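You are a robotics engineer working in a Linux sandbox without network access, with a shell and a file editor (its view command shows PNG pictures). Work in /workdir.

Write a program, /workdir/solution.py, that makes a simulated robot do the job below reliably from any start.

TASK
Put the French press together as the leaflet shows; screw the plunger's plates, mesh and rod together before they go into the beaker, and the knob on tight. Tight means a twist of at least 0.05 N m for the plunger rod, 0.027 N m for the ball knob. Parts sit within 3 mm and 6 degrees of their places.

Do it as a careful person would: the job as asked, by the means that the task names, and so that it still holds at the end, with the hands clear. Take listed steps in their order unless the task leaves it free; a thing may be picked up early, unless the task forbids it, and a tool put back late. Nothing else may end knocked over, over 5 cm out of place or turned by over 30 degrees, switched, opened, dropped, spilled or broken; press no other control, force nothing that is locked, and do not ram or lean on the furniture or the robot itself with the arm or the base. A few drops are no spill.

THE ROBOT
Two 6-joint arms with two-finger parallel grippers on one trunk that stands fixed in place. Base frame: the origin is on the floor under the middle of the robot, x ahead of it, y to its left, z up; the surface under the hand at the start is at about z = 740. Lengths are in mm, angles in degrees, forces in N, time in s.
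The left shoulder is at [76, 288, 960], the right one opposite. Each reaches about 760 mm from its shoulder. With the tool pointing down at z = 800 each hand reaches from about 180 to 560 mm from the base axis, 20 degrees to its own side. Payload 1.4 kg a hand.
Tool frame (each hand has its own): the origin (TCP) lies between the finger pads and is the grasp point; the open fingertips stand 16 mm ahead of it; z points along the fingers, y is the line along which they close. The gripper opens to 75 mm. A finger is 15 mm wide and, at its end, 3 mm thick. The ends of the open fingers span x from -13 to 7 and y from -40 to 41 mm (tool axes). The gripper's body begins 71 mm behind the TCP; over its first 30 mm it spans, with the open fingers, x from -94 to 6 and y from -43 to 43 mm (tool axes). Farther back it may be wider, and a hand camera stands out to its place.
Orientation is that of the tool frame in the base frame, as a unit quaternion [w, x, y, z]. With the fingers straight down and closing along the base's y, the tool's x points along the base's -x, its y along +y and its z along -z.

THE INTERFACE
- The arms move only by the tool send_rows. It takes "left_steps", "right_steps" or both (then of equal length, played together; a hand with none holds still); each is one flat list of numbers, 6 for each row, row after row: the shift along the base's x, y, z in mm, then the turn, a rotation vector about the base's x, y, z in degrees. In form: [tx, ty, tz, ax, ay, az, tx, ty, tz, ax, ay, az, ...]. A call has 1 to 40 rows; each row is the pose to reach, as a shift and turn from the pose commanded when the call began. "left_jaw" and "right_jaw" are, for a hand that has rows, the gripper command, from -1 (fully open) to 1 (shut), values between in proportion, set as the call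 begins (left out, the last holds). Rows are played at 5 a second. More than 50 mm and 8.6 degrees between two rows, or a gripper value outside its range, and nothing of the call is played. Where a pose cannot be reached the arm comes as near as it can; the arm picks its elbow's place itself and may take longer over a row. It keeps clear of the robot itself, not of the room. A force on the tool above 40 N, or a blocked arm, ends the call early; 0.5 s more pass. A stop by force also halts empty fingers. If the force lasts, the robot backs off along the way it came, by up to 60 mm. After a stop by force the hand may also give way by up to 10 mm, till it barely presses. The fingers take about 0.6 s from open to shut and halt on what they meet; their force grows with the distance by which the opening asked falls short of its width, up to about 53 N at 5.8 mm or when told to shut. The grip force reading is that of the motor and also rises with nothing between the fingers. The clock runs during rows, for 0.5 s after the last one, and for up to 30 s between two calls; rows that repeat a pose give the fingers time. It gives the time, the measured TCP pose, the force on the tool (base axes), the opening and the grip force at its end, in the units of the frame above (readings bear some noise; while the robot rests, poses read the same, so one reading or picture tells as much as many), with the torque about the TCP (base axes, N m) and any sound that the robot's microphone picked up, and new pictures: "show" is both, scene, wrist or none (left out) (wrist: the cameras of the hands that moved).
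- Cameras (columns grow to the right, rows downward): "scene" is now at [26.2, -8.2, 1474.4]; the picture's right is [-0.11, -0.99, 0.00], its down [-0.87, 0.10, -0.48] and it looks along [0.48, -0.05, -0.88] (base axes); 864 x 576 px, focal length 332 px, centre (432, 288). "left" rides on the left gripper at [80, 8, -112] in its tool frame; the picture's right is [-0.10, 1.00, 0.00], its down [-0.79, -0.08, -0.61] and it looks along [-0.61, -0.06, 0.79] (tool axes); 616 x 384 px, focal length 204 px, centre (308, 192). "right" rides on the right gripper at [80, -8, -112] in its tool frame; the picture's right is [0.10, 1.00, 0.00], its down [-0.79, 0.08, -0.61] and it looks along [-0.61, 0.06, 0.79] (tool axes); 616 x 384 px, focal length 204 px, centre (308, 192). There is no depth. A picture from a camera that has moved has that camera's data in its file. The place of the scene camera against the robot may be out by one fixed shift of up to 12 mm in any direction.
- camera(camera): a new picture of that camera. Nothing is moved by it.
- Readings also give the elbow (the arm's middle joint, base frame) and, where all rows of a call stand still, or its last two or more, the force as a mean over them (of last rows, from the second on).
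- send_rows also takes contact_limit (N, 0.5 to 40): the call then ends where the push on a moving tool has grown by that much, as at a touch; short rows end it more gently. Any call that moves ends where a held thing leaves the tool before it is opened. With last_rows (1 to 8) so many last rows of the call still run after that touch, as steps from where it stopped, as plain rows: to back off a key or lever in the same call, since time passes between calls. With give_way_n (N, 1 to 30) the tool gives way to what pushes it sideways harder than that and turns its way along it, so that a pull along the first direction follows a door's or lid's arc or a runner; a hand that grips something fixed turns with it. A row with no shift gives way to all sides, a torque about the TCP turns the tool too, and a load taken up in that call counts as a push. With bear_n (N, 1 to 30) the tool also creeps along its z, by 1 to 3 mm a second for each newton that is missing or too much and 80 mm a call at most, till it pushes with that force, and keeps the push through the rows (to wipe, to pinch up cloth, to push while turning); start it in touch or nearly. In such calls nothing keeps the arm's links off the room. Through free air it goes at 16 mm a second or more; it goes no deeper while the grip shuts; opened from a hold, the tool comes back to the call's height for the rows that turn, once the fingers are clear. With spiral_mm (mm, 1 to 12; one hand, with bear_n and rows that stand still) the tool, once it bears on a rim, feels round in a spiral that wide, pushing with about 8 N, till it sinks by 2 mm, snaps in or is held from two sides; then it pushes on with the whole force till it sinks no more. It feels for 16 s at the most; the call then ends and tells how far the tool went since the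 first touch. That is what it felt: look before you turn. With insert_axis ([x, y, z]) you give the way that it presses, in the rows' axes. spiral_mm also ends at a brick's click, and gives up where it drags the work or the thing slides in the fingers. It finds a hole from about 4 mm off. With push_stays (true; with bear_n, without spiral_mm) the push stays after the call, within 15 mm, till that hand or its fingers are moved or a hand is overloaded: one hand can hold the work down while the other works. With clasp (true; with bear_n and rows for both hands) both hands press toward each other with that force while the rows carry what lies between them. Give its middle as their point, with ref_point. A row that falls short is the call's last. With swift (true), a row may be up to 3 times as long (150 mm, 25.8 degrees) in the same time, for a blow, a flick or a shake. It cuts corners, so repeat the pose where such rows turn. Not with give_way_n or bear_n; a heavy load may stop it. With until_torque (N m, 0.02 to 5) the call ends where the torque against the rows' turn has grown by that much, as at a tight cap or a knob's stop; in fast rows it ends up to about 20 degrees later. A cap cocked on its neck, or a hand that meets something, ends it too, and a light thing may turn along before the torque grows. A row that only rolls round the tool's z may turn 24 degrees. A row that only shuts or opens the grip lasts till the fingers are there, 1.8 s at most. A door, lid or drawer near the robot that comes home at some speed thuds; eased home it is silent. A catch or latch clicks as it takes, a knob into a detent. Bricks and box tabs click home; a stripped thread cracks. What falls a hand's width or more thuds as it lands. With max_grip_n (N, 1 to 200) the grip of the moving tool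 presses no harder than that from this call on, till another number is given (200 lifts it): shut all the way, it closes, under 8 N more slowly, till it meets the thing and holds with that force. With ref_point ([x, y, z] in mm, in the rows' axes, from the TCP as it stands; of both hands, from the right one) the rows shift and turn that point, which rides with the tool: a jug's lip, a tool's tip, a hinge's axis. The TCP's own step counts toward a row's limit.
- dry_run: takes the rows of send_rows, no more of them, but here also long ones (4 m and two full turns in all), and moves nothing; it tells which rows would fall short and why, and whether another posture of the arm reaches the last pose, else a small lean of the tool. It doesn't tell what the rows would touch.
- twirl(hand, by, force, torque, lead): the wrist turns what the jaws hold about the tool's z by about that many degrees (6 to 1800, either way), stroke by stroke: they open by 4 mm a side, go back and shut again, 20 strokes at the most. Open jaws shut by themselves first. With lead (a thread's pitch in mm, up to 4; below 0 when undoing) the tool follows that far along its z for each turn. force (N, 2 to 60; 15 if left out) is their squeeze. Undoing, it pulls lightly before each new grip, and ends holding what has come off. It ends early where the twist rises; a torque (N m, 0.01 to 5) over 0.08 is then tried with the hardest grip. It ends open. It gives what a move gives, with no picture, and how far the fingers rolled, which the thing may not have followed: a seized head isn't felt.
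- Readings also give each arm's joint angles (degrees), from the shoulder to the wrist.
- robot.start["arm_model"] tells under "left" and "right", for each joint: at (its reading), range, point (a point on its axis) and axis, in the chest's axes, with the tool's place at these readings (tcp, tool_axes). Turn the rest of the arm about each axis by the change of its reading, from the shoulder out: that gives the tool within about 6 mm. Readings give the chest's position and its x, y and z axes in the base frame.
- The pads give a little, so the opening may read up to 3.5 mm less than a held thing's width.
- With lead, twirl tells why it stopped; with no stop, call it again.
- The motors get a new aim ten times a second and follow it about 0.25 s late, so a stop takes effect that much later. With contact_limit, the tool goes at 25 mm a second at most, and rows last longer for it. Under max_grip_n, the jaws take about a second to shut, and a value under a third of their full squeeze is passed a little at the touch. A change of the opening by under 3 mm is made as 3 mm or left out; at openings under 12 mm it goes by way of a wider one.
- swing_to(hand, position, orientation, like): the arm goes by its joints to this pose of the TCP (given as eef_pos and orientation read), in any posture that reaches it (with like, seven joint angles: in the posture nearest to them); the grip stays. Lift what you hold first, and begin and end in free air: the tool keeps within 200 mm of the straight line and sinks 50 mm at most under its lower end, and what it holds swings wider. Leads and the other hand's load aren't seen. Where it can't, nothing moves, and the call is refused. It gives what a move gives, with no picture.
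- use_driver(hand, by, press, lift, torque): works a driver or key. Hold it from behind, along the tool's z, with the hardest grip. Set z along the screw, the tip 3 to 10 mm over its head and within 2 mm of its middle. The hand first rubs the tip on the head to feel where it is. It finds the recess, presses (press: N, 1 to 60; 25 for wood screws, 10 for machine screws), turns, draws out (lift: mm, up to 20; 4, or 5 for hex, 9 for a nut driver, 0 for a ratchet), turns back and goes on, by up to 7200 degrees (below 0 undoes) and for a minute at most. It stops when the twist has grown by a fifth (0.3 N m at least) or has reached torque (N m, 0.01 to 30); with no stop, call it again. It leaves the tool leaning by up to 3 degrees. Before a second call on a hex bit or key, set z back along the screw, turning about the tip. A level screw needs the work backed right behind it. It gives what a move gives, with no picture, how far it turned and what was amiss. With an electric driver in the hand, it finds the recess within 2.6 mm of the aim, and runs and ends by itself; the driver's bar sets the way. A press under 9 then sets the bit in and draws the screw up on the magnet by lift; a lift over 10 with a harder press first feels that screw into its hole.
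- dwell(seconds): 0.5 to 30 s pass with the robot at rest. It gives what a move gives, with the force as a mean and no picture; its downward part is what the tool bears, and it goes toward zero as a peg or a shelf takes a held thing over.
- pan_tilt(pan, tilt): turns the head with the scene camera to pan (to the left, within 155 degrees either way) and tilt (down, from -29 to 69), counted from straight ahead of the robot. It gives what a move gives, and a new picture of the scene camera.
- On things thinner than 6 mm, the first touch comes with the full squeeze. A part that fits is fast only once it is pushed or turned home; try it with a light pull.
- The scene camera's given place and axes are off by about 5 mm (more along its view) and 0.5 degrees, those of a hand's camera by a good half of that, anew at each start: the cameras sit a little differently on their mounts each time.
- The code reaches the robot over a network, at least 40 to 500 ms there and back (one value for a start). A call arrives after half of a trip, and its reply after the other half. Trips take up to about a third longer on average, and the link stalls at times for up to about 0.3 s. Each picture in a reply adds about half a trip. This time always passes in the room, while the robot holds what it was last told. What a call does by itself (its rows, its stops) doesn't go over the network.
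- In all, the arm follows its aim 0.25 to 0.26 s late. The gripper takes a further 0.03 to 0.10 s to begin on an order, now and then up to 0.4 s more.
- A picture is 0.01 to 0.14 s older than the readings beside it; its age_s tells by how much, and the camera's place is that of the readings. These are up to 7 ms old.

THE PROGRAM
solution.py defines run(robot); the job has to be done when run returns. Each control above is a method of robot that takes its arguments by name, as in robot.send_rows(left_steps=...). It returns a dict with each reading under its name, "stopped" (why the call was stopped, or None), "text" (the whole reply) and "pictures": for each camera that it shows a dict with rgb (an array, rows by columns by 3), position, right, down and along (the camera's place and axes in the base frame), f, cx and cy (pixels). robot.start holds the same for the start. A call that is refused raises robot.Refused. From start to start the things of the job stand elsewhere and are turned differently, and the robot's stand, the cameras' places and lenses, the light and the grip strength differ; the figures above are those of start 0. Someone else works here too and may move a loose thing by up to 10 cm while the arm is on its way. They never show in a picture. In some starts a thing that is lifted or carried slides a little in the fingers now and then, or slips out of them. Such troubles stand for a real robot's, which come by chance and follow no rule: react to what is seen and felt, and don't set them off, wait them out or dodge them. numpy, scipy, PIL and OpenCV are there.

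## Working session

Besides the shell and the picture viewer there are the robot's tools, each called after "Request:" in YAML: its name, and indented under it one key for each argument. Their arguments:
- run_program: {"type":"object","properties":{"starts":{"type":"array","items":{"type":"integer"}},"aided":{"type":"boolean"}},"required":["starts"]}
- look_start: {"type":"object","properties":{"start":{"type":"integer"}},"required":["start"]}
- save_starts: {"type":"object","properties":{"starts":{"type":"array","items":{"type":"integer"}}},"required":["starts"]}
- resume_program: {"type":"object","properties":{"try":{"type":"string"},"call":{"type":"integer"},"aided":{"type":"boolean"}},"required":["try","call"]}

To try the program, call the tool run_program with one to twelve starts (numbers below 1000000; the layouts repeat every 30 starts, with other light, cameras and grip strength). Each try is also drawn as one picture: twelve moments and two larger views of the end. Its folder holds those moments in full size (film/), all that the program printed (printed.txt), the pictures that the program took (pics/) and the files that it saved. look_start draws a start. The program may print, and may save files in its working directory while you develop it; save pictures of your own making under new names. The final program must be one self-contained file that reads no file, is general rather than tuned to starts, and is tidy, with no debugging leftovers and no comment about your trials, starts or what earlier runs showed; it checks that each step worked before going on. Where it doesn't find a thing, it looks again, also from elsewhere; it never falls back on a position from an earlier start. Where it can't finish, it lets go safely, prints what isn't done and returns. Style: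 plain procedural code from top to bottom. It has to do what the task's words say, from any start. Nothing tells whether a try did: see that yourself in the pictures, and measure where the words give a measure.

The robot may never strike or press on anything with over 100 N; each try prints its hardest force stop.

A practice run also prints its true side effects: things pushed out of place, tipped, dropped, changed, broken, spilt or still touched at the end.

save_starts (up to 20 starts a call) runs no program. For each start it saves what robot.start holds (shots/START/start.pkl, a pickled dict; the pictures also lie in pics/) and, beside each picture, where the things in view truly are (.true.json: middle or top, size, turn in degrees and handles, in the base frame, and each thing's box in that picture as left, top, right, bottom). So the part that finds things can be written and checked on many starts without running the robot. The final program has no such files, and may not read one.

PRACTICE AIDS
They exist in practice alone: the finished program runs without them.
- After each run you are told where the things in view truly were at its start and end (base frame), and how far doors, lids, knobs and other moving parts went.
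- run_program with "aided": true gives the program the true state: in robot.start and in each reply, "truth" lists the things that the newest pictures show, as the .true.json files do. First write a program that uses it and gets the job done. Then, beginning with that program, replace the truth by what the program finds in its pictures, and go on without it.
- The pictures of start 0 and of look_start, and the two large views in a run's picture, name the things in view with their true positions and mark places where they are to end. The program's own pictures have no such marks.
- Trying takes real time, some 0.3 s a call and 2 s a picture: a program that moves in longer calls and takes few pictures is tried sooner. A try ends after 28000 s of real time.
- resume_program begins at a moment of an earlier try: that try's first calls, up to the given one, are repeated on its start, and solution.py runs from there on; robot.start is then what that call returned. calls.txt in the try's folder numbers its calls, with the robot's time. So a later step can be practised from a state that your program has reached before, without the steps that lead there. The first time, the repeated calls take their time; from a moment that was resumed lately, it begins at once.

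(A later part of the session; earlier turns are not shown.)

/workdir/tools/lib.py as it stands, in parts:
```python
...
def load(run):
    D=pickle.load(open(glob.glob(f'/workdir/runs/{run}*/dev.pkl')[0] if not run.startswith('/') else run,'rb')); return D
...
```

```bash
cd /workdir; ls; ls runs; for s in 11 25 5; do echo == $s; cat runs/008_start$s/log.txt; done
```

```text
exp
pics
runs
shots
solution.py
src
start0
tools
view
002_start1
004_start26
005_start26
006_start23
006_start25
006_start26
007_start26
008_start11
008_start25
008_start5
== 11
[4 6] scene tray [ 550.08 -251.87  727.21] 89.84 ([550.0, -255.0, 747.0], 0, [740.0, 754.0], -90.0)
[7 15] cal [ 544.9 -258.1  740. ] 89.96 [ 0.54  2.56 -4.2   6.7   0.7  -2.82] [-0.92 -0.66  3.25] 3
[8 20] scene tray [537.21 253.52 729.41] 1.85 ([538.0, 245.0, 752.0], 0, [740.0, 764.0], -88.0)
[11 28] cal [537.71 244.98 740.  ] 2.3 [ 0.34  0.33 -0.99  2.48  0.89  0.32] [-4.   -0.39  1.97] 3
[36 58] A [[0.8, 0.8, 0.6, 0.5], [1.4, 1.1, 0.1, 0.2], [3.3, 0.5, 0.3, 0.2], [0.8, 0.5, 0.6, 0.8], [0.6, 0.6, 1.0, 1.1], [2.7, 1.7, 1.8, 0.6]]
[60 86] B [[2.2, 0.8, 2.8, 1.1], [0.7, 3.7, 2.7, 1.5], [0.7, 2.3, 2.9, 1.8], [0.3, 2.9, 1.6, 1.1], [1.1, 1.2, 0.7, 3.1], [3.1, 0.7, 0.6, 1.6]]
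[84 129] C [[0.3, 1.4, 0.8, 1.1], [1.5, 1.8, 2.5, 1.0], [1.0, 1.4, 1.1, 2.2], [1.3, 1.6, 2.7, 0.3], [1.2, 1.9, 2.3, 1.1], [0.4, 1.0, 0.8, 0.6]]
== 25
[4 8] scene tray [ 424.14 -300.68  732.54] 89.86 ([415.0, -286.0, 747.0], 0, [740.0, 754.0], -90.0)
[7 17] cal [ 413.54 -280.87  740.  ] 90.71 [ 1.18  0.91 -0.95  2.84  1.85 -0.56] [ 1.71  1.31 -4.22] 3
[8 21] scene tray [406.4  185.9  727.97] 90.42 ([400.0, 195.0, 752.0], 0, [740.0, 764.0], -90.0)
[11 30] cal [408.62 197.9  740.  ] 89.92 [ 0.88 -4.57  4.43 -5.4   1.47 -0.17] [ 0.16 -1.21 -1.76] 3
[36 64] A [[0.8, 0.9, 1.3, 0.5], [2.3, 0.8, 0.7, 0.5], [2.7, 2.0, 1.1, 1.0], [1.2, 0.6, 0.6, 0.6], [0.9, 0.5, 0.2, 0.1], [1.3, 0.8, 0.6, 0.5]]
[60 95] B [[1.0, 1.8, 0.3, 3.2], [0.9, 1.0, 3.6, 1.2], [1.6, 1.3, 2.1, 1.6], [3.2, 0.9, 1.4, 3.1], [0.0, 2.2, 1.3, 2.5], [1.4, 2.9, 0.4, 1.0]]
[84 140] C [[2.1, 3.9, 0.3, 2.5], [4.3, 2.5, 1.2, 1.5], [5.7, 2.1, 0.1, 0.2], [3.9, 1.3, 2.0, 2.0], [5.1, 1.0, 1.2, 2.6], [2.0, 1.7, 1.4, 2.5]]
== 5
[4 6] scene tray [ 468.11 -307.06  735.03] 54.07 ([458.0, -308.0, 747.0], 0, [740.0, 754.0], -126.0)
[7 16] cal [ 456.   -307.25  740.  ] 53.77 [-0.42  0.71 -0.9   2.6  -0.57  0.99] [-2.13 -2.08 -0.9 ] 3
[8 20] scene tray [463.28 200.71 737.13] 89.81 ([450.0, 195.0, 752.0], 0, [740.0, 764.0], -90.0)
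[11 28] cal [458.35 196.17 740.  ] 90.21 [-0.33 -3.65  3.32 -3.71 -0.17  2.15] [-1.83 -0.47  2.59] 3
[36 62] A [[1.0, 1.5, 0.3, 1.3], [0.7, 0.5, 0.4, 1.3], [3.5, 1.2, 1.4, 1.0], [1.5, 0.2, 0.1, 0.1], [0.7, 0.7, 0.4, 0.5], [2.3, 0.4, 0.5, 0.5]]
[60 93] B [[3.0, 0.6, 3.0, 1.6], [1.3, 2.1, 3.3, 0.6], [2.1, 3.3, 1.0, 2.6], [3.4, 1.5, 1.3, 1.8], [3.7, 1.4, 5.2, 0.8], [1.0, 1.8, 2.5, 2.8]]
[84 138] C [[2.0, 0.6, 2.1, 0.0], [3.2, 0.6, 1.2, 1.3], [2.1, 1.6, 1.3, 0.8], [2.7, 1.4, 1.9, 0.3], [4.1, 1.4, 3.1, 1.2], [6.1, 1.2, 1.2, 2.6]]
```

```bash
cd /workdir; cat src/10_geometry.py src/20_shapes.py src/30_vision.py
```

```text
import cv2
import numpy as np
from scipy.optimize import least_squares
from scipy.spatial.transform import Rotation

UP = np.array([0.0, 0.0, 1.0])
TABLE = 740.0


class Trouble(Exception):
    """A step can't be done."""


# ---------------------------------------------------------------- poses (4 x 4, mm and degrees)

def rotation(turn):
    return cv2.Rodrigues(np.radians(np.asarray(turn, float)))[0]


def turn_of(matrix):
    return Rotation.from_matrix(matrix[:3, :3]).as_rotvec(degrees=True)


def pose(place=(0, 0, 0), axes=np.eye(3)):
    result = np.eye(4)
    result[:3, :3], result[:3, 3] = axes, place
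    return result


def inverse(frame):
    return pose(-frame[:3, :3].T @ frame[:3, 3], frame[:3, :3].T)


def carry(frame, points):
    return np.asarray(points, float) @ frame[:3, :3].T + frame[:3, 3]


def shifted(frame, shift):
    return pose(shift) @ frame


def turned(frame, turn, about):
    axes = rotation(turn)
    return pose(about - axes @ about, axes) @ frame


def unit(vectors):
    return vectors / (np.linalg.norm(vectors, axis=-1, keepdims=True) + 1e-12)


def length(vector):
    return float(np.linalg.norm(vector))


def heading(vector):
    return float(np.degrees(np.arctan2(vector[1], vector[0])))


def level(angle):
    return np.array([np.cos(np.radians(angle)), np.sin(np.radians(angle)), 0.0])


def wrapped(angle, period=360):
    return (angle + period / 2) % period - period / 2


def tool_axes(yaw, pitch=0.0):
    """Fingers down, then swung forward by pitch toward the heading yaw."""
    return rotation(UP * yaw) @ rotation([0, -pitch, 0]) @ np.diag([-1.0, 1.0, -1.0])


def righting(axis):
    """The turn that makes this axis upright."""
    return unit(np.cross(axis, UP)) * lean(axis)


def lean(axis):
    return float(np.degrees(np.arccos(np.clip(axis[2], -1, 1))))


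# ---------------------------------------------------------------- the shapes of the things

def lathe(*sections, skip=(), clear=False):
    """A round thing from its half sections: (radius, height) corners, anticlockwise.

    Corners in skip show no edge of their own; a clear thing hides nothing."""
    solid = np.zeros((700, 200), np.uint8)
    sections = [np.array(section, float) for section in sections]
    for section in sections:
        cv2.fillPoly(solid, [np.round(section * 4).astype(np.int32)], 1)
    solid = cv2.erode(solid, np.ones((3, 3), np.uint8)) * (not clear)
    corners = np.vstack(sections)
    return dict(sections=sections, solid=solid, skip=skip, clear=clear,
                radius=corners[:, 0].max(), height=corners[:, 1].max())


def arc(radius, middle, first, last):
    return [(radius * np.cos(a), middle + radius * np.sin(a)) for a in np.radians(np.linspace(first, last, 9))]


DOME = [(25, 20.6), (20, 23), (15, 25), (10, 26.3)]
BALL = arc(13.6, 12.5, -58, 90)
FRAME = lathe([(0, 0), (37, 0), (34, 10), (34, 28), (33, 28), (30.8, 26.3), (30.8, 10), (0, 10)],
              [(30.8, 79.5), (34, 79.5), (34, 98), (33, 98), (30.8, 96.3)], skip=[(33, 28), (33, 98)])
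BEAKER = lathe([(0, 0), (30, 0), (30, 125), (0, 125)], [(0, 3), (27, 3)], clear=True)
PLATE = lathe([(0, 0), (25, 0), (25, 10), (3, 10), (3, 28), (1.8, 30), (0, 30)], skip=[(3, 10), (3, 28), (1.8, 30)])
MESH = lathe([(3.7, 1.8), (25, 0), (26, 1.6), (20, 1.8)], skip=[(25, 0), (20, 1.8)])
SPRING = lathe([(3.5, 6), (12, 0), (21.8, 6)], skip=[(12, 0)])
ROD = lathe([(0, 0), (7, 0), (7, 27.5), (3, 32), (3, 153), (1.6, 155), (0, 155)], skip=[(3, 32), (3, 153), (1.6, 155)])
COLLAR = lathe([(21, 0), (26, 0), (26, 16.5), (30, 16.5), (30, 25), (22.5, 25), (21, 23.6)], skip=[(22.5, 25)])
LID = lathe([(3.4, 27), (3.4, 0), (20, 0), (20, 7), (30, 7), (30, 16), *DOME], skip=DOME)
KNOB = lathe([(0, 1), *BALL], skip=BALL)
TRAY = dict(radius=137.0, height=14.0)

# The left hand's open fingers in its tool frame; the right hand is its mirror image.
FINGER_EDGES = np.array([[[-9.3, -37.5, 9.4], [-37.4, -37.5, -30.3]], [[-6.3, 37.5, 16.4], [-36.2, 37.5, -30.7]],
                         [[5.0, -42.2, 10.2], [5.0, -44.8, -3.8]], [[5.0, -45.9, -10.3], [5.0, -55.8, -33.9]],
                         [[5.0, 41.1, 13.1], [5.0, 44.3, -4.1]], [[5.0, 45.8, -11.4], [5.0, 58.6, -42.0]]])
FINGER_CORNERS = np.array([[5, 0, 18], [5, 4, 18], [-6, 0, 17], [-50, 0, -50], [5, 23, -45], [5, 26, -66], [5, 0, -66]], float)
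PALM_CORNERS = np.array([[5, 62, -58], [5, -64, -58], [-8, 62, -110], [-8, -62, -110]], float)


def tray_edges(eye):
    """Points and directions on the outline of a tray, as seen from eye."""
    along = np.arange(-88.0, 89, 4)
    points, normals = [], []
    for side in (0, 90, 180, 270):
        points.append(100 * level(side) + along[:, None] * level(side + 90))
        normals.append(np.tile(level(side), (len(along), 1)))
    points, normals = np.vstack(points), np.vstack(normals)
    points[:, 2] = np.where(np.sum((eye - points) * normals, 1) > 0, 0, TRAY["height"])
    return points, np.cross(UP, normals)


def round_edges(shape, eye, spacing):
    """Points and directions on the creases and the outline of a round thing, as seen from eye."""
    points, directions = [], []
    eye_radius, eye_angle = length(eye[:2]), np.arctan2(eye[1], eye[0])
    for section in shape["sections"]:
        sides = np.roll(section, -1, 0) - section
        for k, (radius, height) in enumerate(section):
            grazing = [(sides[j, 1] * radius + sides[j, 0] * (eye[2] - height), sides[j, 1] * eye_radius) for j in (k - 1, k)]
            if radius > 0:
                angles = np.linspace(0, 2 * np.pi, max(16, int(2 * np.pi * radius / spacing)), endpoint=False)
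                if (radius, height) in shape["skip"]:
                    before, after = (b * np.cos(angles - eye_angle) > a for a, b in grazing)
                    angles = angles[before != after]
                points.append(np.c_[radius * np.cos(angles), radius * np.sin(angles), np.full(len(angles), height)])
                directions.append(np.c_[-np.sin(angles), np.cos(angles), 0 * angles])
            a, b = grazing[1]
            if abs(a) < abs(b) and radius + section[(k + 1) % len(section), 0] > 0:
                count = max(1, round(length(sides[k]) / spacing))
                line = section[k] + (np.arange(count)[:, None] + 0.5) / count * sides[k]
                for angle in eye_angle + np.arccos(a / b) * np.array([1, -1]):
                    spread = np.array([[np.cos(angle), np.sin(angle), 0], UP])
                    points.append(line @ spread)
                    directions.append(np.tile(unit(sides[k]) @ spread, (count, 1)))
    return np.vstack(points), np.vstack(directions)


def hides(shape, frame, points, eye):
    """Which points this round thing hides from eye."""
    back = inverse(frame)
    points, eye = carry(back, points), carry(back, eye)
    rays = points[:, None] + unit(eye - points)[:, None] * np.arange(1.0, 200, 1.5)[:, None]
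    radius, height = np.hypot(rays[..., 0], rays[..., 1]) * 4, rays[..., 2] * 4
    rows, columns = shape["solid"].shape
    cells = shape["solid"][np.clip(height + 0.5, 0, rows - 1).astype(int), np.clip(radius + 0.5, 0, columns - 1).astype(int)]
    return (cells * (height > 0)).any(1)


def edges_of(shape, frame, view, others=()):
    """The edges of a thing that nothing else of the job hides, in its own axes."""
    eye = view["camera"][:3, 3]
    own_eye = carry(inverse(frame), eye)
    if shape is TRAY:
        return tray_edges(own_eye)
    if "points" in shape:
        return shape["points"], shape["directions"]
    points, directions = round_edges(shape, own_eye, 2.5 * length(own_eye - UP * shape["height"] / 2) / view["f"])
    seen = np.ones(len(points), bool)
    for other, other_frame in [(shape, frame), *others]:
        seen &= ~hides(other, other_frame, carry(frame, points), eye)
    return points[seen], directions[seen]


# ---------------------------------------------------------------- fitting shapes to pictures

def camera_of(picture):
    return pose(picture["position"], np.array([picture["right"], picture["down"], picture["along"]], float).T)


def view_of(picture, camera):
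    """A picture with its camera's pose and a map of the directions of its edges."""
    image = cv2.GaussianBlur(np.asarray(picture["rgb"], np.float32), (0, 0), 0.7)
    smooth = cv2.GaussianBlur(image, (0, 0), 0.7)
    slope = (cv2.Sobel(smooth, -1, 1, 0) + 1j * cv2.Sobel(smooth, -1, 0, 1)) / 8
    power = (np.abs(slope) ** 2).sum(2)
    grain = float(np.percentile(power, 35)) + 0.1
    field = (slope ** 2).sum(2) / (power + 8 * grain + 1.5)
    return dict(image=image, field=field, grain=grain ** 0.5, camera=camera, f=picture["f"],
                centre=np.array([picture["cx"], picture["cy"]]) - 0.5, open=np.ones(image.shape[:2], bool))


def project(view, points):
    local = carry(inverse(view["camera"]), points)
    return local[..., :2] / np.maximum(local[..., 2:], 1.0) * view["f"] + view["centre"]


def on_level(view, pixels, height):
    """Where the rays through these pixels meet the level at this height."""
    flat = (np.asarray(pixels, float) - view["centre"]) / view["f"]
    rays = np.concatenate([flat, np.ones_like(flat[..., :1])], -1) @ view["camera"][:3, :3].T
    eye = view["camera"][:3, 3]
    return eye + rays * (height - eye[2]) / np.minimum(rays[..., 2:], -1e-3)


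def pixel_values(layer, pixels):
    """The layer at these pixels, and zero outside it."""
    x, y = np.moveaxis(np.round(pixels).astype(int), -1, 0)
    inside = (x > 2) & (y > 2) & (x < layer.shape[1] - 3) & (y < layer.shape[0] - 3)
    return layer[y * inside, x * inside] * inside


def colours_at(view, pixels):
    flat = np.asarray(pixels, np.float32).reshape(len(pixels), -1, 2)
    return cv2.remap(view["image"], flat, None, cv2.INTER_CUBIC, borderMode=cv2.BORDER_REPLICATE).reshape(*pixels.shape[:-1], 3)


def in_sight(view, points, pixels):
    """Which points are in the picture and not behind the hand's own fingers."""
    seen = pixel_values(view["open"], pixels)
    if "fingers" in view:
        across = carry(inverse(view["tool"]), points)[..., 1]
        eye = carry(inverse(view["tool"]), view["camera"][:3, 3])[1]
        for side, mask in view["fingers"].items():
            behind = np.maximum(side * across, side * eye) > view["opening"] / 2 - 1
            seen &= ~(behind & pixel_values(mask, pixels))
    return seen


def edge_lines(view, frame, points, directions):
    """The pixels of a thing's edge points, the normals of the edges there, and which are in sight."""
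    placed = carry(frame, points)
    pixels = project(view, placed)
    along = unit(project(view, carry(frame, points + 0.1 * directions)) - pixels)
    return placed, pixels, along[:, ::-1] * [-1, 1], in_sight(view, placed, pixels)


def nearest_edges(view, pixels, normals, window):
    """How far along its normal the picture's edge lies from each pixel, and how plain it is."""
    steps = np.arange(-window - 1, window + 1.01, 0.5)
    along = normals[:, ::-1] * [-1, 1]
    grid = (pixels[:, None, None] + normals[:, None, None] * steps[:, None, None]
            + along[:, None, None] * np.array([-1.0, 0, 1])[:, None])
    profile = colours_at(view, grid).mean(2)
    slope = np.linalg.norm(profile[:, 2:] - profile[:, :-2], axis=2)
    middle, steps = slope[:, 1:-1], steps[2:-2]
    peaks = (middle >= slope[:, :-2]) & (middle > slope[:, 2:])
    merit = peaks * np.sqrt(np.maximum(middle - view["grain"], 0)) * np.exp(-0.5 * (steps / (0.7 * window)) ** 2)
    rows, best = np.arange(len(pixels)), merit.argmax(1)
    before, top, after = slope[rows, best], slope[rows, best + 1], slope[rows, best + 2]
    offsets = steps[best] + np.clip(0.25 * (after - before) / (2 * top - before - after + 1e-6), -0.5, 0.5)
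    return offsets, (merit[rows, best] > 0) * top ** 2 / (top ** 2 + (4 * view["grain"] + 1) ** 2)


def fit(view, shape, frame, play, others=(), windows=(3, 2, 1.5, 1.5), expected=None):
    """Move a thing's pose till its edges lie on the picture's.

    play tells how far it may differ from the expected pose: three shifts and three turns.
    Gives the pose, the share of edge points that match, and their number."""
    expected = frame if expected is None else expected
    stiffness = 1 / np.maximum(np.asarray(play, float), 1e-3) ** 2
    for window in windows:
        points, directions = edges_of(shape, frame, view, others)
        if len(points) < 10:
            return frame, 0.0, 0
        _, pixels, normals, seen = edge_lines(view, frame, points, directions)
        if seen.sum() < 10:
            return frame, 0.0, 0
        points, pixels, normals = points[seen], pixels[seen], normals[seen]
        offsets, plain = nearest_edges(view, pixels, normals, window)
        targets = pixels + normals * offsets[:, None]
        for spread in (window / 2, window / 3, window / 4):
            placed = carry(frame, points)
            pixels = project(view, placed)
            misses = np.sum((targets - pixels) * normals, 1)
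            pull = np.stack([np.sum((project(view, placed + 0.01 * e) - pixels) * normals, 1) for e in np.eye(3)], 1) * 100
            slopes = np.c_[pull, np.radians(np.cross(placed - frame[:3, 3], pull))]
            weights = plain / (1 + (misses / spread) ** 2) ** 2
            astray = np.r_[frame[:3, 3] - expected[:3, 3], turn_of(frame @ inverse(expected))]
            step = np.linalg.solve(slopes.T * weights @ slopes + np.diag(stiffness), slopes.T @ (weights * misses) - stiffness * astray)
            frame = shifted(turned(frame, step[3:], frame[:3, 3]), step[:3])
    return frame, float(np.mean(plain * (np.abs(misses) < 0.7))), len(points)


def search(view, shape, frame, reach, others=(), axes=np.eye(3)[:2], count=4):
    """The likeliest poses of a thing among those shifted by up to reach along the two axes."""
    pixel = length(carry(frame, UP * shape["height"] / 2) - view["camera"][:3, 3]) / view["f"]
    tiles = int(np.ceil(reach / 25))
    half = reach / tiles
    line = np.arange(-half, half + 1e-6, pixel * 1.2)
    grid = np.stack(np.meshgrid(line, line), -1).reshape(-1, 2) @ axes
    found = []
    for i, j in np.ndindex(tiles, tiles):
        tile = shifted(frame, (half * (2 * np.array([i, j]) + 1) - reach) @ axes)
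        points, directions = edges_of(shape, tile, view, others)
        stride = len(points) // 120 + 1
        placed, _, normals, _ = edge_lines(view, tile, points[::stride], directions[::stride])
        placed = placed + grid[:, None]
        pixels = project(view, placed)
        seen = in_sight(view, placed, pixels)
        match = (pixel_values(view["field"], pixels) * (normals[:, 0] - 1j * normals[:, 1]) ** 2).real
        scores = (match * seen).sum(1) / (0.5 * seen.sum(1) + 0.5 * seen.shape[1] + 1)
        for _ in range(count):
            best = scores.argmax()
            found.append((scores[best], shifted(tile, grid[best])))
            scores[np.linalg.norm(grid - grid[best], axis=1) < 2.5 * pixel] = -1
    return [candidate for _, candidate in sorted(found, key=lambda item: -item[0])[:count]]


def locate(view, shape, frame, reach, play, others=(), axes=np.eye(3)[:2]):
    """Search for a thing near a pose and fit it. Gives what fit gives."""
    fits = [fit(view, shape, candidate, play, others) for candidate in search(view, shape, frame, reach, others, axes)]
    most = max(result[2] for result in fits) + 1
    return max(fits, key=lambda result: result[1] * (1 + result[2] / most))
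```

```bash
cd /workdir; cat src/40_arm.py src/50_motion.py src/60_survey.py; cat tools/hooks.py tools/lib.py tools/build.py exp/e1.py
```

```text
# ---------------------------------------------------------------- the arms: readings and true poses

JOINTS = [0, 1, 3, 4, 5, 6]
SAG = np.array([0, 0.06, -0.16, 0.5, 0.7, 0])  # degrees for each N m of weight on a joint


def new_arm(robot, side):
    """All that is known about one arm."""
    start, model = robot.start, robot.start["arm_model"][side]
    arm = dict(robot=robot, side=side, sign=1 if side == "left" else -1, offsets=np.zeros(6), mount=np.eye(4),
               chest=pose(start["chest position"], np.array(start["chest axes"], float).T),
               tool=pose(model["tcp"], Rotation.from_matrix(np.array(model["tool_axes"]).T).as_matrix()),
               points=np.array(model["point"], float)[JOINTS], axes=unit(np.array(model["axis"], float)[JOINTS]),
               at=np.array(model["at"], float)[JOINTS], limits=np.array(model["range"], float)[JOINTS])
    arm["shoulder"] = carry(arm["chest"], arm["points"][0])
    take_reading(arm, start)
    arm["aim"] = arm["joints"]
    arm["given_mount"] = inverse(chain(arm, arm["joints"])[0]) @ camera_of(start["pictures"][side])
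    return arm


def chain(arm, joints):
    """The tool's pose at these joint angles, and a point on each joint's axis with its direction."""
    frame, points, axes = arm["chest"], [], []
    for point, axis, angle in zip(arm["points"], arm["axes"], joints - arm["at"]):
        points.append(carry(frame, point))
        axes.append(frame[:3, :3] @ axis)
        frame = frame @ turned(np.eye(4), axis * angle, point)
    return frame @ arm["tool"], np.array(points), np.array(axes)


def true_chain(arm, joints):
    """The same with the joints' offsets and their sag under the arm's weight."""
    tool, points, axes = chain(arm, joints)
    masses = [(1, 1.3, points[1:3].mean(0)), (2, 0.9, points[2:4].mean(0)), (3, 0.45, points[3:5].mean(0)),
              (4, 0.35, points[5]), (5, 0.8, carry(tool, [-35, 0, -95]))]
    torques = sum((np.arange(6) <= last) * np.sum(np.cross(place - points, -0.00981 * mass * UP) * axes, 1)
                  for last, mass, place in masses)
    return chain(arm, joints + arm["offsets"] + SAG * torques)


def solve(arm, goal, joints, model=true_chain):
    """Joint readings near the given ones that bring the tool to goal, and by how much they miss it."""
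    for _ in range(25):
        tool, points, axes = model(arm, joints)
        miss = np.r_[goal[:3, 3] - tool[:3, 3], 5 * turn_of(goal @ inverse(tool))]
        if length(miss) < 0.02:
            break
        slopes = np.c_[np.radians(np.cross(axes, tool[:3, 3] - points)), 5 * axes].T
        step = np.linalg.solve(slopes.T @ slopes + 0.01 * np.eye(6), slopes.T @ miss)
        joints = np.clip(joints + step * min(1, 25 / np.abs(step).max()), *arm["limits"].T)
    return joints, length(miss)


def take_reading(arm, reply):
    side = arm["side"]
    w, x, y, z = reply[side + "_orientation"]
    read = pose(reply[side + "_eef_pos"], Rotation.from_quat([x, y, z, w]).as_matrix())
    arm["joints"] = solve(arm, read, np.array(reply[side + "_joint angles"], float)[JOINTS], chain)[0]
    arm["opening"] = reply[side + "_opening"]
    arm["force"] = np.array(reply[side + "_contact_force"], float)


def tool_pose(arm):
    return true_chain(arm, arm["joints"])[0]


def hand_view(arm, picture):
    """A hand camera's picture, with the true pose of the camera and the places of the fingers in it."""
    joints = solve(arm, camera_of(picture) @ inverse(arm["given_mount"]), arm["joints"], chain)[0]
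    tool = true_chain(arm, joints)[0]
    view = view_of(picture, tool @ arm["mount"] @ arm["given_mount"])
    view.update(tool=tool, joints=joints, opening=arm["opening"])

    def covered(corners):
        mask = np.zeros(view["open"].shape, np.uint8)
        cv2.fillConvexPoly(mask, cv2.convexHull(project(view, carry(tool, corners)).round().astype(np.int32)), 1)
        return cv2.dilate(mask, np.ones((5, 5), np.uint8)) > 0

    view["open"] = ~covered(PALM_CORNERS)
    view["fingers"] = {side: covered((FINGER_CORNERS + [0, arm["opening"] / 2, 0]) * [1, side, 1]) for side in (-1, 1)}
    return view


def fit_mount(arm, picture):
    """How the camera truly sits on the hand, from the open fingers in its picture; and how well they match."""
    ends = (FINGER_EDGES + np.sign(FINGER_EDGES) * [0, (arm["opening"] - 75) / 2, 0]) * [1, arm["sign"], 1]
    lines = [np.linspace(a, b, int(length(b - a) / 2)) for a, b in ends]
    shape = dict(points=np.vstack(lines), directions=unit(np.vstack([np.gradient(line, axis=0) for line in lines])), height=0)
    view = view_of(picture, arm["given_mount"])
    across, along = view["camera"][:3, :2].T, view["camera"][:3, 2]
    play = [4, 4, 4, 0.2, 0.2, 0.2]
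    fits = [locate(view, shape, pose(along * depth), 8, play, axes=across) for depth in (-8, -4, 0, 4, 8)]
    frame, match, _ = fit(view, shape, max(fits, key=lambda result: result[1])[0], play, expected=np.eye(4))
    return inverse(frame), match


# ---------------------------------------------------------------- moving

def send(arm, path, opening=None, look=False, **options):
    """Send the arm through these joint readings. Gives the reply, with a view if asked for."""
    side, reply = arm["side"], None
    if opening is not None:
        options[side + "_jaw"] = float(np.clip(1 - opening / 37.5, -1, 1))
    for first in range(0, len(path), 40):
        part, start = path[first:first + 40], chain(arm, arm["aim"])[0]
        goals = [chain(arm, joints)[0] for joints in part]
        rows = [np.r_[goal[:3, 3] - start[:3, 3], turn_of(goal @ inverse(start))] for goal in goals]
        last = first + 40 >= len(path)
        reply = arm["robot"].send_rows(**{side + "_steps": np.round(rows, 3).ravel().tolist()}, **options,
                                       show="wrist" if look and last else "none")
        take_reading(arm, reply)
        arm["aim"] = part[-1]
        if reply["stopped"] or "out of reach" in reply["text"] or "bear_n" in options:
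            arm["aim"] = arm["joints"]
        if reply["stopped"]:
            break
    if look:
        picture = reply.get("pictures", {}).get(side)
        reply["view"] = hand_view(arm, picture) if picture else look_now(arm)
    return reply


def look_now(arm):
    return hand_view(arm, arm["robot"].camera(camera=arm["side"])["pictures"][arm["side"]])


def aim_pose(arm):
    return true_chain(arm, arm["aim"])[0]


def path_to(arm, goals, step=36.0):
    """Joint readings along straight lines through these tool poses."""
    path, joints, start = [], arm["aim"], aim_pose(arm)
    for goal in goals:
        shift, turn = goal[:3, 3] - start[:3, 3], turn_of(goal @ inverse(start))
        count = int(np.ceil(max(length(shift) / step, length(turn) / 7, 1)))
        for share in np.arange(1, count + 1) / count:
            joints = solve(arm, shifted(turned(start, turn * share, start[:3, 3]), shift * share), joints)[0]
            path.append(joints)
        start = goal
    return path


def move(arm, *goals, step=36.0, rest=1, **options):
    path = path_to(arm, goals, step)
    return send(arm, path + path[-1:] * rest, **options)


def bearing(arm, place):
    """The heading from the shoulder to a place."""
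    return heading(np.asarray(place) - arm["shoulder"])


def reaches(arm, goal, spare=8.0):
    """Whether the tool can take this pose, and one a little higher and farther out."""
    toward = bearing(arm, goal[:3, 3])
    joints = np.array([-arm["sign"] * toward, 25, 80, 60, 90, 0])
    joints, miss = solve(arm, shifted(goal, spare * (level(toward) + UP)), joints)
    return miss < 0.1 and np.all(np.abs(joints[:, None] - arm["limits"]) > 2)


def least_pitch(arm, places, least=0.0, yaw=None):
    """The smallest forward pitch at which the hand reaches all these places."""
    for pitch in np.arange(least, 56, 3.0):
        if all(reaches(arm, pose(place, tool_axes(bearing(arm, place) if yaw is None else yaw, pitch))) for place in places):
            return pitch
    return None


def facing(arm, place, pitch=None, twist=0.0):
    """The tool's pose at a place, facing away from the shoulder."""
    yaw = bearing(arm, place) + twist
    if pitch is None:
        pitch = least_pitch(arm, [place], yaw=yaw)
    if pitch is None:
        raise Trouble(f"the {arm['side']} hand doesn't reach {np.round(place)}")
    return pose(place, tool_axes(yaw, pitch))


def park(arm):
    """Bring the hand up and out to its own side."""
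    now = aim_pose(arm)
    above = [now[0, 3], now[1, 3], max(now[2, 3], 975)]
    rise = [] if above[2] == now[2, 3] else [facing(arm, above)]
    move(arm, *rise, facing(arm, [270, 470 * arm["sign"], 985], 8), opening=75)


# ---------------------------------------------------------------- the first look round

def table_map(view, height=TABLE + 8):
    """The picture laid out on the table in cells of 2 mm, with the table's own colour as 1."""
    x, y = np.meshgrid(np.arange(120.0, 800, 2), np.arange(-660.0, 560, 2), indexing="ij")
    places = np.stack([x, y, np.full_like(x, height)], -1)
    pixels = project(view, places)
    seen = in_sight(view, places, pixels)
    colours = colours_at(view, pixels)
    brightness = colours.sum(2) * seen
    white = np.median(colours[brightness > np.percentile(brightness[seen], 60)], axis=0)
    return places, colours / white, seen


def find_tray(view, blue):
    """The pose of the blue or the teal tray in a picture, or None."""
    places, colours, seen = table_map(view)
    red, green, azure = np.moveaxis(colours, -1, 0)
    own = azure if blue else green
    mask = seen & ((own - red) / (own + red + 0.05) > 0.13) & ((azure > 1.1 * green) == blue)
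    mask = cv2.morphologyEx(mask.astype(np.uint8), cv2.MORPH_OPEN, np.ones((3, 3), np.uint8))
    count, labels = cv2.connectedComponents(cv2.dilate(mask, np.ones((7, 7), np.uint8)))
    best, best_match = None, 0.55
    for label in range(1, count):
        cells = places[(labels == label) & (mask > 0)][:, :2].astype(np.float32)
        middle, size, angle = cv2.minAreaRect(cells)
        if 140 < min(size) and max(size) < 280:
            play = [30, 30, 30, 8, 8, 8] if "tool" in view else [30, 30, 8, 1, 1, 8]
            frame, match, points = fit(view, TRAY, pose([*middle, TABLE], rotation(UP * angle)), play, windows=(12, 12, 8, 5, 3, 2, 1.5))
            if match > best_match and points > 95:
                best, best_match = frame, match
    return best


def calibrate(arm, tray, blue):
    """Find the camera's seat and the joints' offsets from pictures of a tray. Gives the tray's pose and the views."""
    sightings, views, best_mount = [], [], 0.0
    for back, twist, height in [(110, 0, 960), (110, 35, 960), (110, -35, 960), (150, 0, 990), (70, 20, 990), (70, -20, 990)]:
        place = tray[:3, 3] - back * level(bearing(arm, tray[:3, 3]) + twist) + UP * (height - TABLE)
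        reply = move(arm, facing(arm, place, twist=twist), rest=2, look=True, opening=75)
        picture = reply["pictures"][arm["side"]]
        mount, match = fit_mount(arm, picture)
        if match > best_mount:
            arm["mount"], best_mount = mount, match
        view = hand_view(arm, picture)
        seen = find_tray(view, blue)
        if seen is not None:
            sightings.append((view["joints"], inverse(view["camera"]) @ seen))
            views.append(view)
            tray = fit_offsets(arm, sightings, tray)
        if len(sightings) >= 3 and best_mount > 0.8:
            for view in views:
                view["tool"] = true_chain(arm, view["joints"])[0]
                view["camera"] = view["tool"] @ arm["mount"] @ arm["given_mount"]
            return tray, views
    raise Trouble(f"the {arm['side']} hand's camera doesn't see its tray or its fingers well enough")


def fit_offsets(arm, sightings, tray):
    """Set the joint offsets so that the tray lies flat and in one place in all sightings. Gives that place."""
    def misses(values):
        arm["offsets"], result = values[:6], []
        for joints, seen in sightings:
            tool = true_chain(arm, joints)[0]
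            seen = tool @ arm["mount"] @ arm["given_mount"] @ seen
            result += [(seen[:3, 3] - [*values[6:8], TABLE]) / 2, seen[:2, 2] / 0.005,
                       [wrapped(heading(seen[:2, 0]) - values[8], 90) / 0.3], (tool - chain(arm, joints)[0])[:3, 3] / 8]
        return np.concatenate(result + [values[:6] / 4])

    values = least_squares(misses, np.r_[arm["offsets"], tray[:2, 3], heading(tray[:2, 0])], max_nfev=15).x
    arm["offsets"] = values[:6]
    return pose([*values[6:8], TABLE], rotation(UP * values[8]))


def scene_view(robot, pan=0, tilt=55):
    picture = robot.pan_tilt(pan=pan, tilt=tilt)["pictures"]["scene"]
    return view_of(picture, camera_of(picture))


# ================= DEV HOOKS =================
import pickle as _pk, time as _time, traceback as _tb
np.set_printoptions(precision=2,suppress=True,linewidth=220)
_LOG=open('log.txt','w'); _D=dict(T={},views=[],calls=0,t=0,last={})
def log(*a): print(f"[{_D['calls']} {_D['t']:.0f}]",*[np.round(x,2) if isinstance(x,(float,np.floating)) else x for x in a],file=_LOG,flush=True)
class _Wrap:
    def __init__(s,r): s._r=r; s.start=r.start; s.Refused=r.Refused; s._t(r.start)
    def _t(s,r):
        for t in r.get('truth') or []: _D['T'][t['name']]=t
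        if 't' in r: _D['t']=r['t']; _D['last']=r
    def __getattr__(s,n):
        def f(**k):
            r=getattr(s._r,n)(**k); _D['calls']+=1; s._t(r)
            ex=[l for l in r['text'].split('\n') if not l.startswith(('t:','left_','right_','chest','head pan','taken'))and 'joints allow' not in l]
            if ex or r.get('stopped'): log('   >>',n,r.get('stopped'),ex)
            return r
        return f
def truth(n):
    t=_D['T'].get(n)
    return t and (t['centre'],t.get('tilt'),t.get('foot_top_z'),t.get('yaw'))
_hand_view=hand_view
def hand_view(arm,picture):
    v=_hand_view(arm,picture); v['id']=len(_D['views'])
    _D['views'].append(dict(picture=picture,side=arm['side'],camera=v['camera'],tool=v['tool'],opening=v['opening'],joints=v['joints'],call=_D['calls'],T=dict(_D['T']),fits=[],open=np.packbits(v['open']),fingers={k:np.packbits(m) for k,m in v['fingers'].items()}))
    return v
_run=run
def run(robot):
    try: _run(_Wrap(robot))
    except Exception: log(_tb.format_exc()); print(_tb.format_exc()[-600:])
    finally:
        _D.pop('last'); _pk.dump(_D,open('dev.pkl','wb'))
import glob,pickle,sys,os
for _f in sorted(glob.glob('/workdir/src/*.py')): exec(compile(open(_f).read(),_f,'exec'))
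np.set_printoptions(precision=2,suppress=True,linewidth=200)
SH={'copper frame':FRAME,'glass beaker':BEAKER,'bottom plate':PLATE,'mesh disc':MESH,'spring plate':SPRING,'plunger rod':ROD,'strainer collar':COLLAR,'copper lid':LID,'ball knob':KNOB,'blue tray':TRAY,'teal tray':TRAY}
def tpose(t):
    c=np.array([*t['centre'][:2],t['foot_top_z'][0]],float)
    if t['name']=='copper frame': c-=21*level(t['yaw'])
    return pose(c,rotation(UP*t['yaw']))
def overlay(view,items,k=5,pad=10,size=None):
    "items: (shape,frame,others)"
    P=[]
    for it in items:
        pts,d=edges_of(it[0],it[1],view,it[2] if len(it)>2 else ())
        pl,px,n,seen=edge_lines(view,it[1],pts,d); P.append(px[seen])
    A=np.vstack(P)
    if len(A)==0: return np.zeros((20,20,3),np.uint8)
    lo=np.floor(A.min(0)-pad); hi=A.max(0)+pad
    if size: k=size/max(hi-lo)
    M=np.array([[1/k,0,lo[0]],[0,1/k,lo[1]]])
    im=cv2.warpAffine(view['image'],M,tuple(((hi-lo)*k).astype(int)),flags=cv2.INTER_CUBIC|cv2.WARP_INVERSE_MAP)
    im=np.ascontiguousarray((255*(np.clip(im,0,255)/255)**.7).astype(np.uint8)[...,::-1])
    for px,c in zip(P,[(0,255,0),(0,0,255),(255,0,255),(0,255,255)]*3):
        for p in (px-lo)*k: cv2.circle(im,(int(p[0]*4),int(p[1]*4)),4,c,-1,cv2.LINE_AA,2)
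    return np.ascontiguousarray(im[::-1,::-1])
def sheet(ims,W=1800):
    rows=[[]];w=0
    for i in ims:
        if w+i.shape[1]>W and rows[-1]: rows.append([]);w=0
        rows[-1].append(i);w+=i.shape[1]+2
    R=[np.hstack([cv2.copyMakeBorder(i,0,max(j.shape[0] for j in r)-i.shape[0]+2,0,2,0) for i in r]) for r in rows]
    return np.vstack([cv2.copyMakeBorder(r,0,0,0,max(j.shape[1] for j in R)-r.shape[1],0) for r in R])
def label(im,t): cv2.putText(im,t,(2,12),0,.42,(0,255,255),1,cv2.LINE_AA); return im
def load(run):
    D=pickle.load(open(glob.glob(f'/workdir/runs/{run}*/dev.pkl')[0] if not run.startswith('/') else run,'rb')); return D
def getview(D,i):
    e=D['views'][i]; v=view_of(e['picture'],e['camera']); un=lambda m:np.unpackbits(m).reshape(384,616)>0
    v.update(tool=e['tool'],joints=e['joints'],opening=e['opening'],open=un(e['open']),fingers={k:un(m) for k,m in e['fingers'].items()},T=e['T'])
    return v
import glob,sys
s=''.join(open(f).read() for f in sorted(glob.glob('/workdir/src/*.py')))
for f in sys.argv[1:]: s+='\n'+open(f).read()
open('/workdir/solution.py','w').write(s.rstrip('\n')+'\n')
compile(s,'solution.py','exec')
LAG=np.array([0.2,0.45,0.55])
def run(robot):
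    left,right=new_arm(robot,'left'),new_arm(robot,'right')
    park(left); park(right)
    v=scene_view(robot); _D['scene']=dict(picture=robot.camera(camera='scene')['pictures']['scene'],T=dict(_D['T']))
    _D['surv']={}
    for arm,blue in ((right,False),(left,True)):
        tray=find_tray(v,blue); log('scene tray',tray[:3,3],heading(tray[:2,0]),truth('blue tray' if blue else 'teal tray'))
        tray,views=calibrate(arm,tray,blue); log('cal',tray[:3,3],heading(tray[:2,0]),arm['offsets'],arm['mount'][:3,3],len(views))
        _D['surv'][arm['side']]=[(w['id'],w['camera'],w['tool']) for w in views]
        if not blue: park(arm)
    arm=left; rng=np.random.default_rng(0)
    base=facing(arm,tray[:3,3]+[-45,45,100],5); move(arm,shifted(base,[0,0,60]),base)
    for mode in 'ABC':
        res=[]
        for k in range(6):
            target=base[:3,3]+np.r_[rng.uniform(-3,3,2),0]; es=[]
            for it in range(4):
                tool,pts,axes=true_chain(arm,arm['joints']); err=target-tool[:3,3]
                dq=np.linalg.solve(np.radians(np.cross(axes,tool[:3,3]-pts))[:3].T,err)
                aim=arm['aim'].copy()
                if mode=='A': aim[:3]+=dq; send(arm,[aim,aim])
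                if mode=='B':
                    lag=(aim-arm['joints'])[:3]*np.sign(dq)
                    aim[:3]=np.where(abs(dq)>.04,arm['joints'][:3]+dq+np.sign(dq)*np.maximum(LAG,lag),aim[:3]); send(arm,[aim,aim])
                if mode=='C':
                    d=np.array([1,-1,-1,0,0,0])
                    if it==0: aim[:3]=arm['joints'][:3]-d[:3]*LAG
                    aim[:3]+=dq; send(arm,[aim+d*[.9,1.6,1.8,0,0,0]]*2+[aim+d*.3,aim,aim])
                e=tool_pose(arm)[:3,3]-target; es.append(length(e[:2]))
            res.append(es)
        log(mode,np.array(res).round(1).tolist())
    move(arm,shifted(base,[0,0,100])); park(arm)
```

```bash
cd /workdir
python3 - <<'E'
import json
t=json.load(open('/workdir/shots/25/pics/000_scene.true.json')) if __import__('os').path.exists('/workdir/shots/25/pics/000_scene.true.json') else None
import glob; print(glob.glob('/workdir/shots/25/**',recursive=True))
for x in (t if isinstance(t,list) else t.get('things',t)): print(x)
E
```

```text
['/workdir/shots/25/', '/workdir/shots/25/start.pkl', '/workdir/shots/25/pics', '/workdir/shots/25/pics/000_scene.png', '/workdir/shots/25/pics/000_left.json', '/workdir/shots/25/pics/000_left.png', '/workdir/shots/25/pics/000_scene.json', '/workdir/shots/25/pics/000_scene.true.json', '/workdir/shots/25/pics/000_right.true.json', '/workdir/shots/25/pics/000_right.png', '/workdir/shots/25/pics/000_left.true.json', '/workdir/shots/25/pics/000_right.json']
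{'name': 'copper frame', 'centre': [427.0, -74.0, 789.0], 'size': [116.0, 74.0, 98.0], 'yaw': 151.0, 'tilt': 0, 'foot_top_z': [740.0, 838.0], 'handles': [[384.0, -50.0, 796.0]], 'box': [425, 254, 455, 306]}
{'name': 'glass beaker', 'centre': [463.0, -334.0, 806.0], 'size': [60.0, 60.0, 125.0], 'yaw': -90.0, 'tilt': 0, 'foot_top_z': [744.0, 869.0], 'box': [531, 229, 558, 278]}
{'name': 'bottom plate', 'centre': [355.0, 240.0, 759.0], 'size': [50.0, 50.0, 30.0], 'yaw': -90.0, 'tilt': 0, 'foot_top_z': [744.0, 774.0], 'box': [299, 327, 321, 348]}
{'name': 'mesh disc', 'centre': [445.0, 240.0, 757.0], 'size': [52.0, 49.0, 2.0], 'yaw': -90.0, 'tilt': 0, 'foot_top_z': [756.0, 758.0], 'box': [300, 293, 319, 312]}
{'name': 'spring plate', 'centre': [445.0, 150.0, 759.0], 'size': [52.0, 52.0, 6.0], 'yaw': -90.0, 'tilt': 0, 'foot_top_z': [756.0, 762.0]}
{'name': 'strainer collar', 'centre': [463.0, -238.0, 756.0], 'size': [60.0, 60.0, 25.0], 'yaw': -90.0, 'tilt': 0, 'foot_top_z': [744.0, 769.0], 'box': [486, 260, 510, 281]}
{'name': 'copper lid', 'centre': [367.0, -334.0, 757.0], 'size': [60.0, 57.0, 27.0], 'yaw': -90.0, 'tilt': 0, 'foot_top_z': [744.0, 771.0], 'box': [532, 287, 558, 310]}
{'name': 'plunger rod', 'centre': [355.0, 150.0, 821.0], 'size': [14.0, 14.0, 155.0], 'yaw': -90.0, 'tilt': 0, 'foot_top_z': [744.0, 899.0]}
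{'name': 'ball knob', 'centre': [367.0, -238.0, 757.0], 'size': [28.0, 28.0, 26.0], 'yaw': -90.0, 'tilt': 0, 'foot_top_z': [744.0, 770.0], 'box': [501, 297, 513, 309]}
{'name': 'teal tray', 'centre': [415.0, -286.0, 747.0], 'size': [200.0, 200.0, 14.0], 'yaw': -90.0, 'tilt': 0, 'foot_top_z': [740.0, 754.0], 'box': [474, 249, 571, 327]}
{'name': 'blue tray', 'centre': [400.0, 195.0, 752.0], 'size': [200.0, 200.0, 24.0], 'yaw': -90.0, 'tilt': 0, 'foot_top_z': [740.0, 764.0], 'box': [285, 283, 373, 363]}
{'name': 'leaflet', 'centre': [646.0, -67.0, 873.0], 'size': [420.0, 193.0, 265.0], 'yaw': -92.0, 'tilt': 0, 'foot_top_z': [740.0, 1005.0], 'box': [323, 128, 488, 258]}
```

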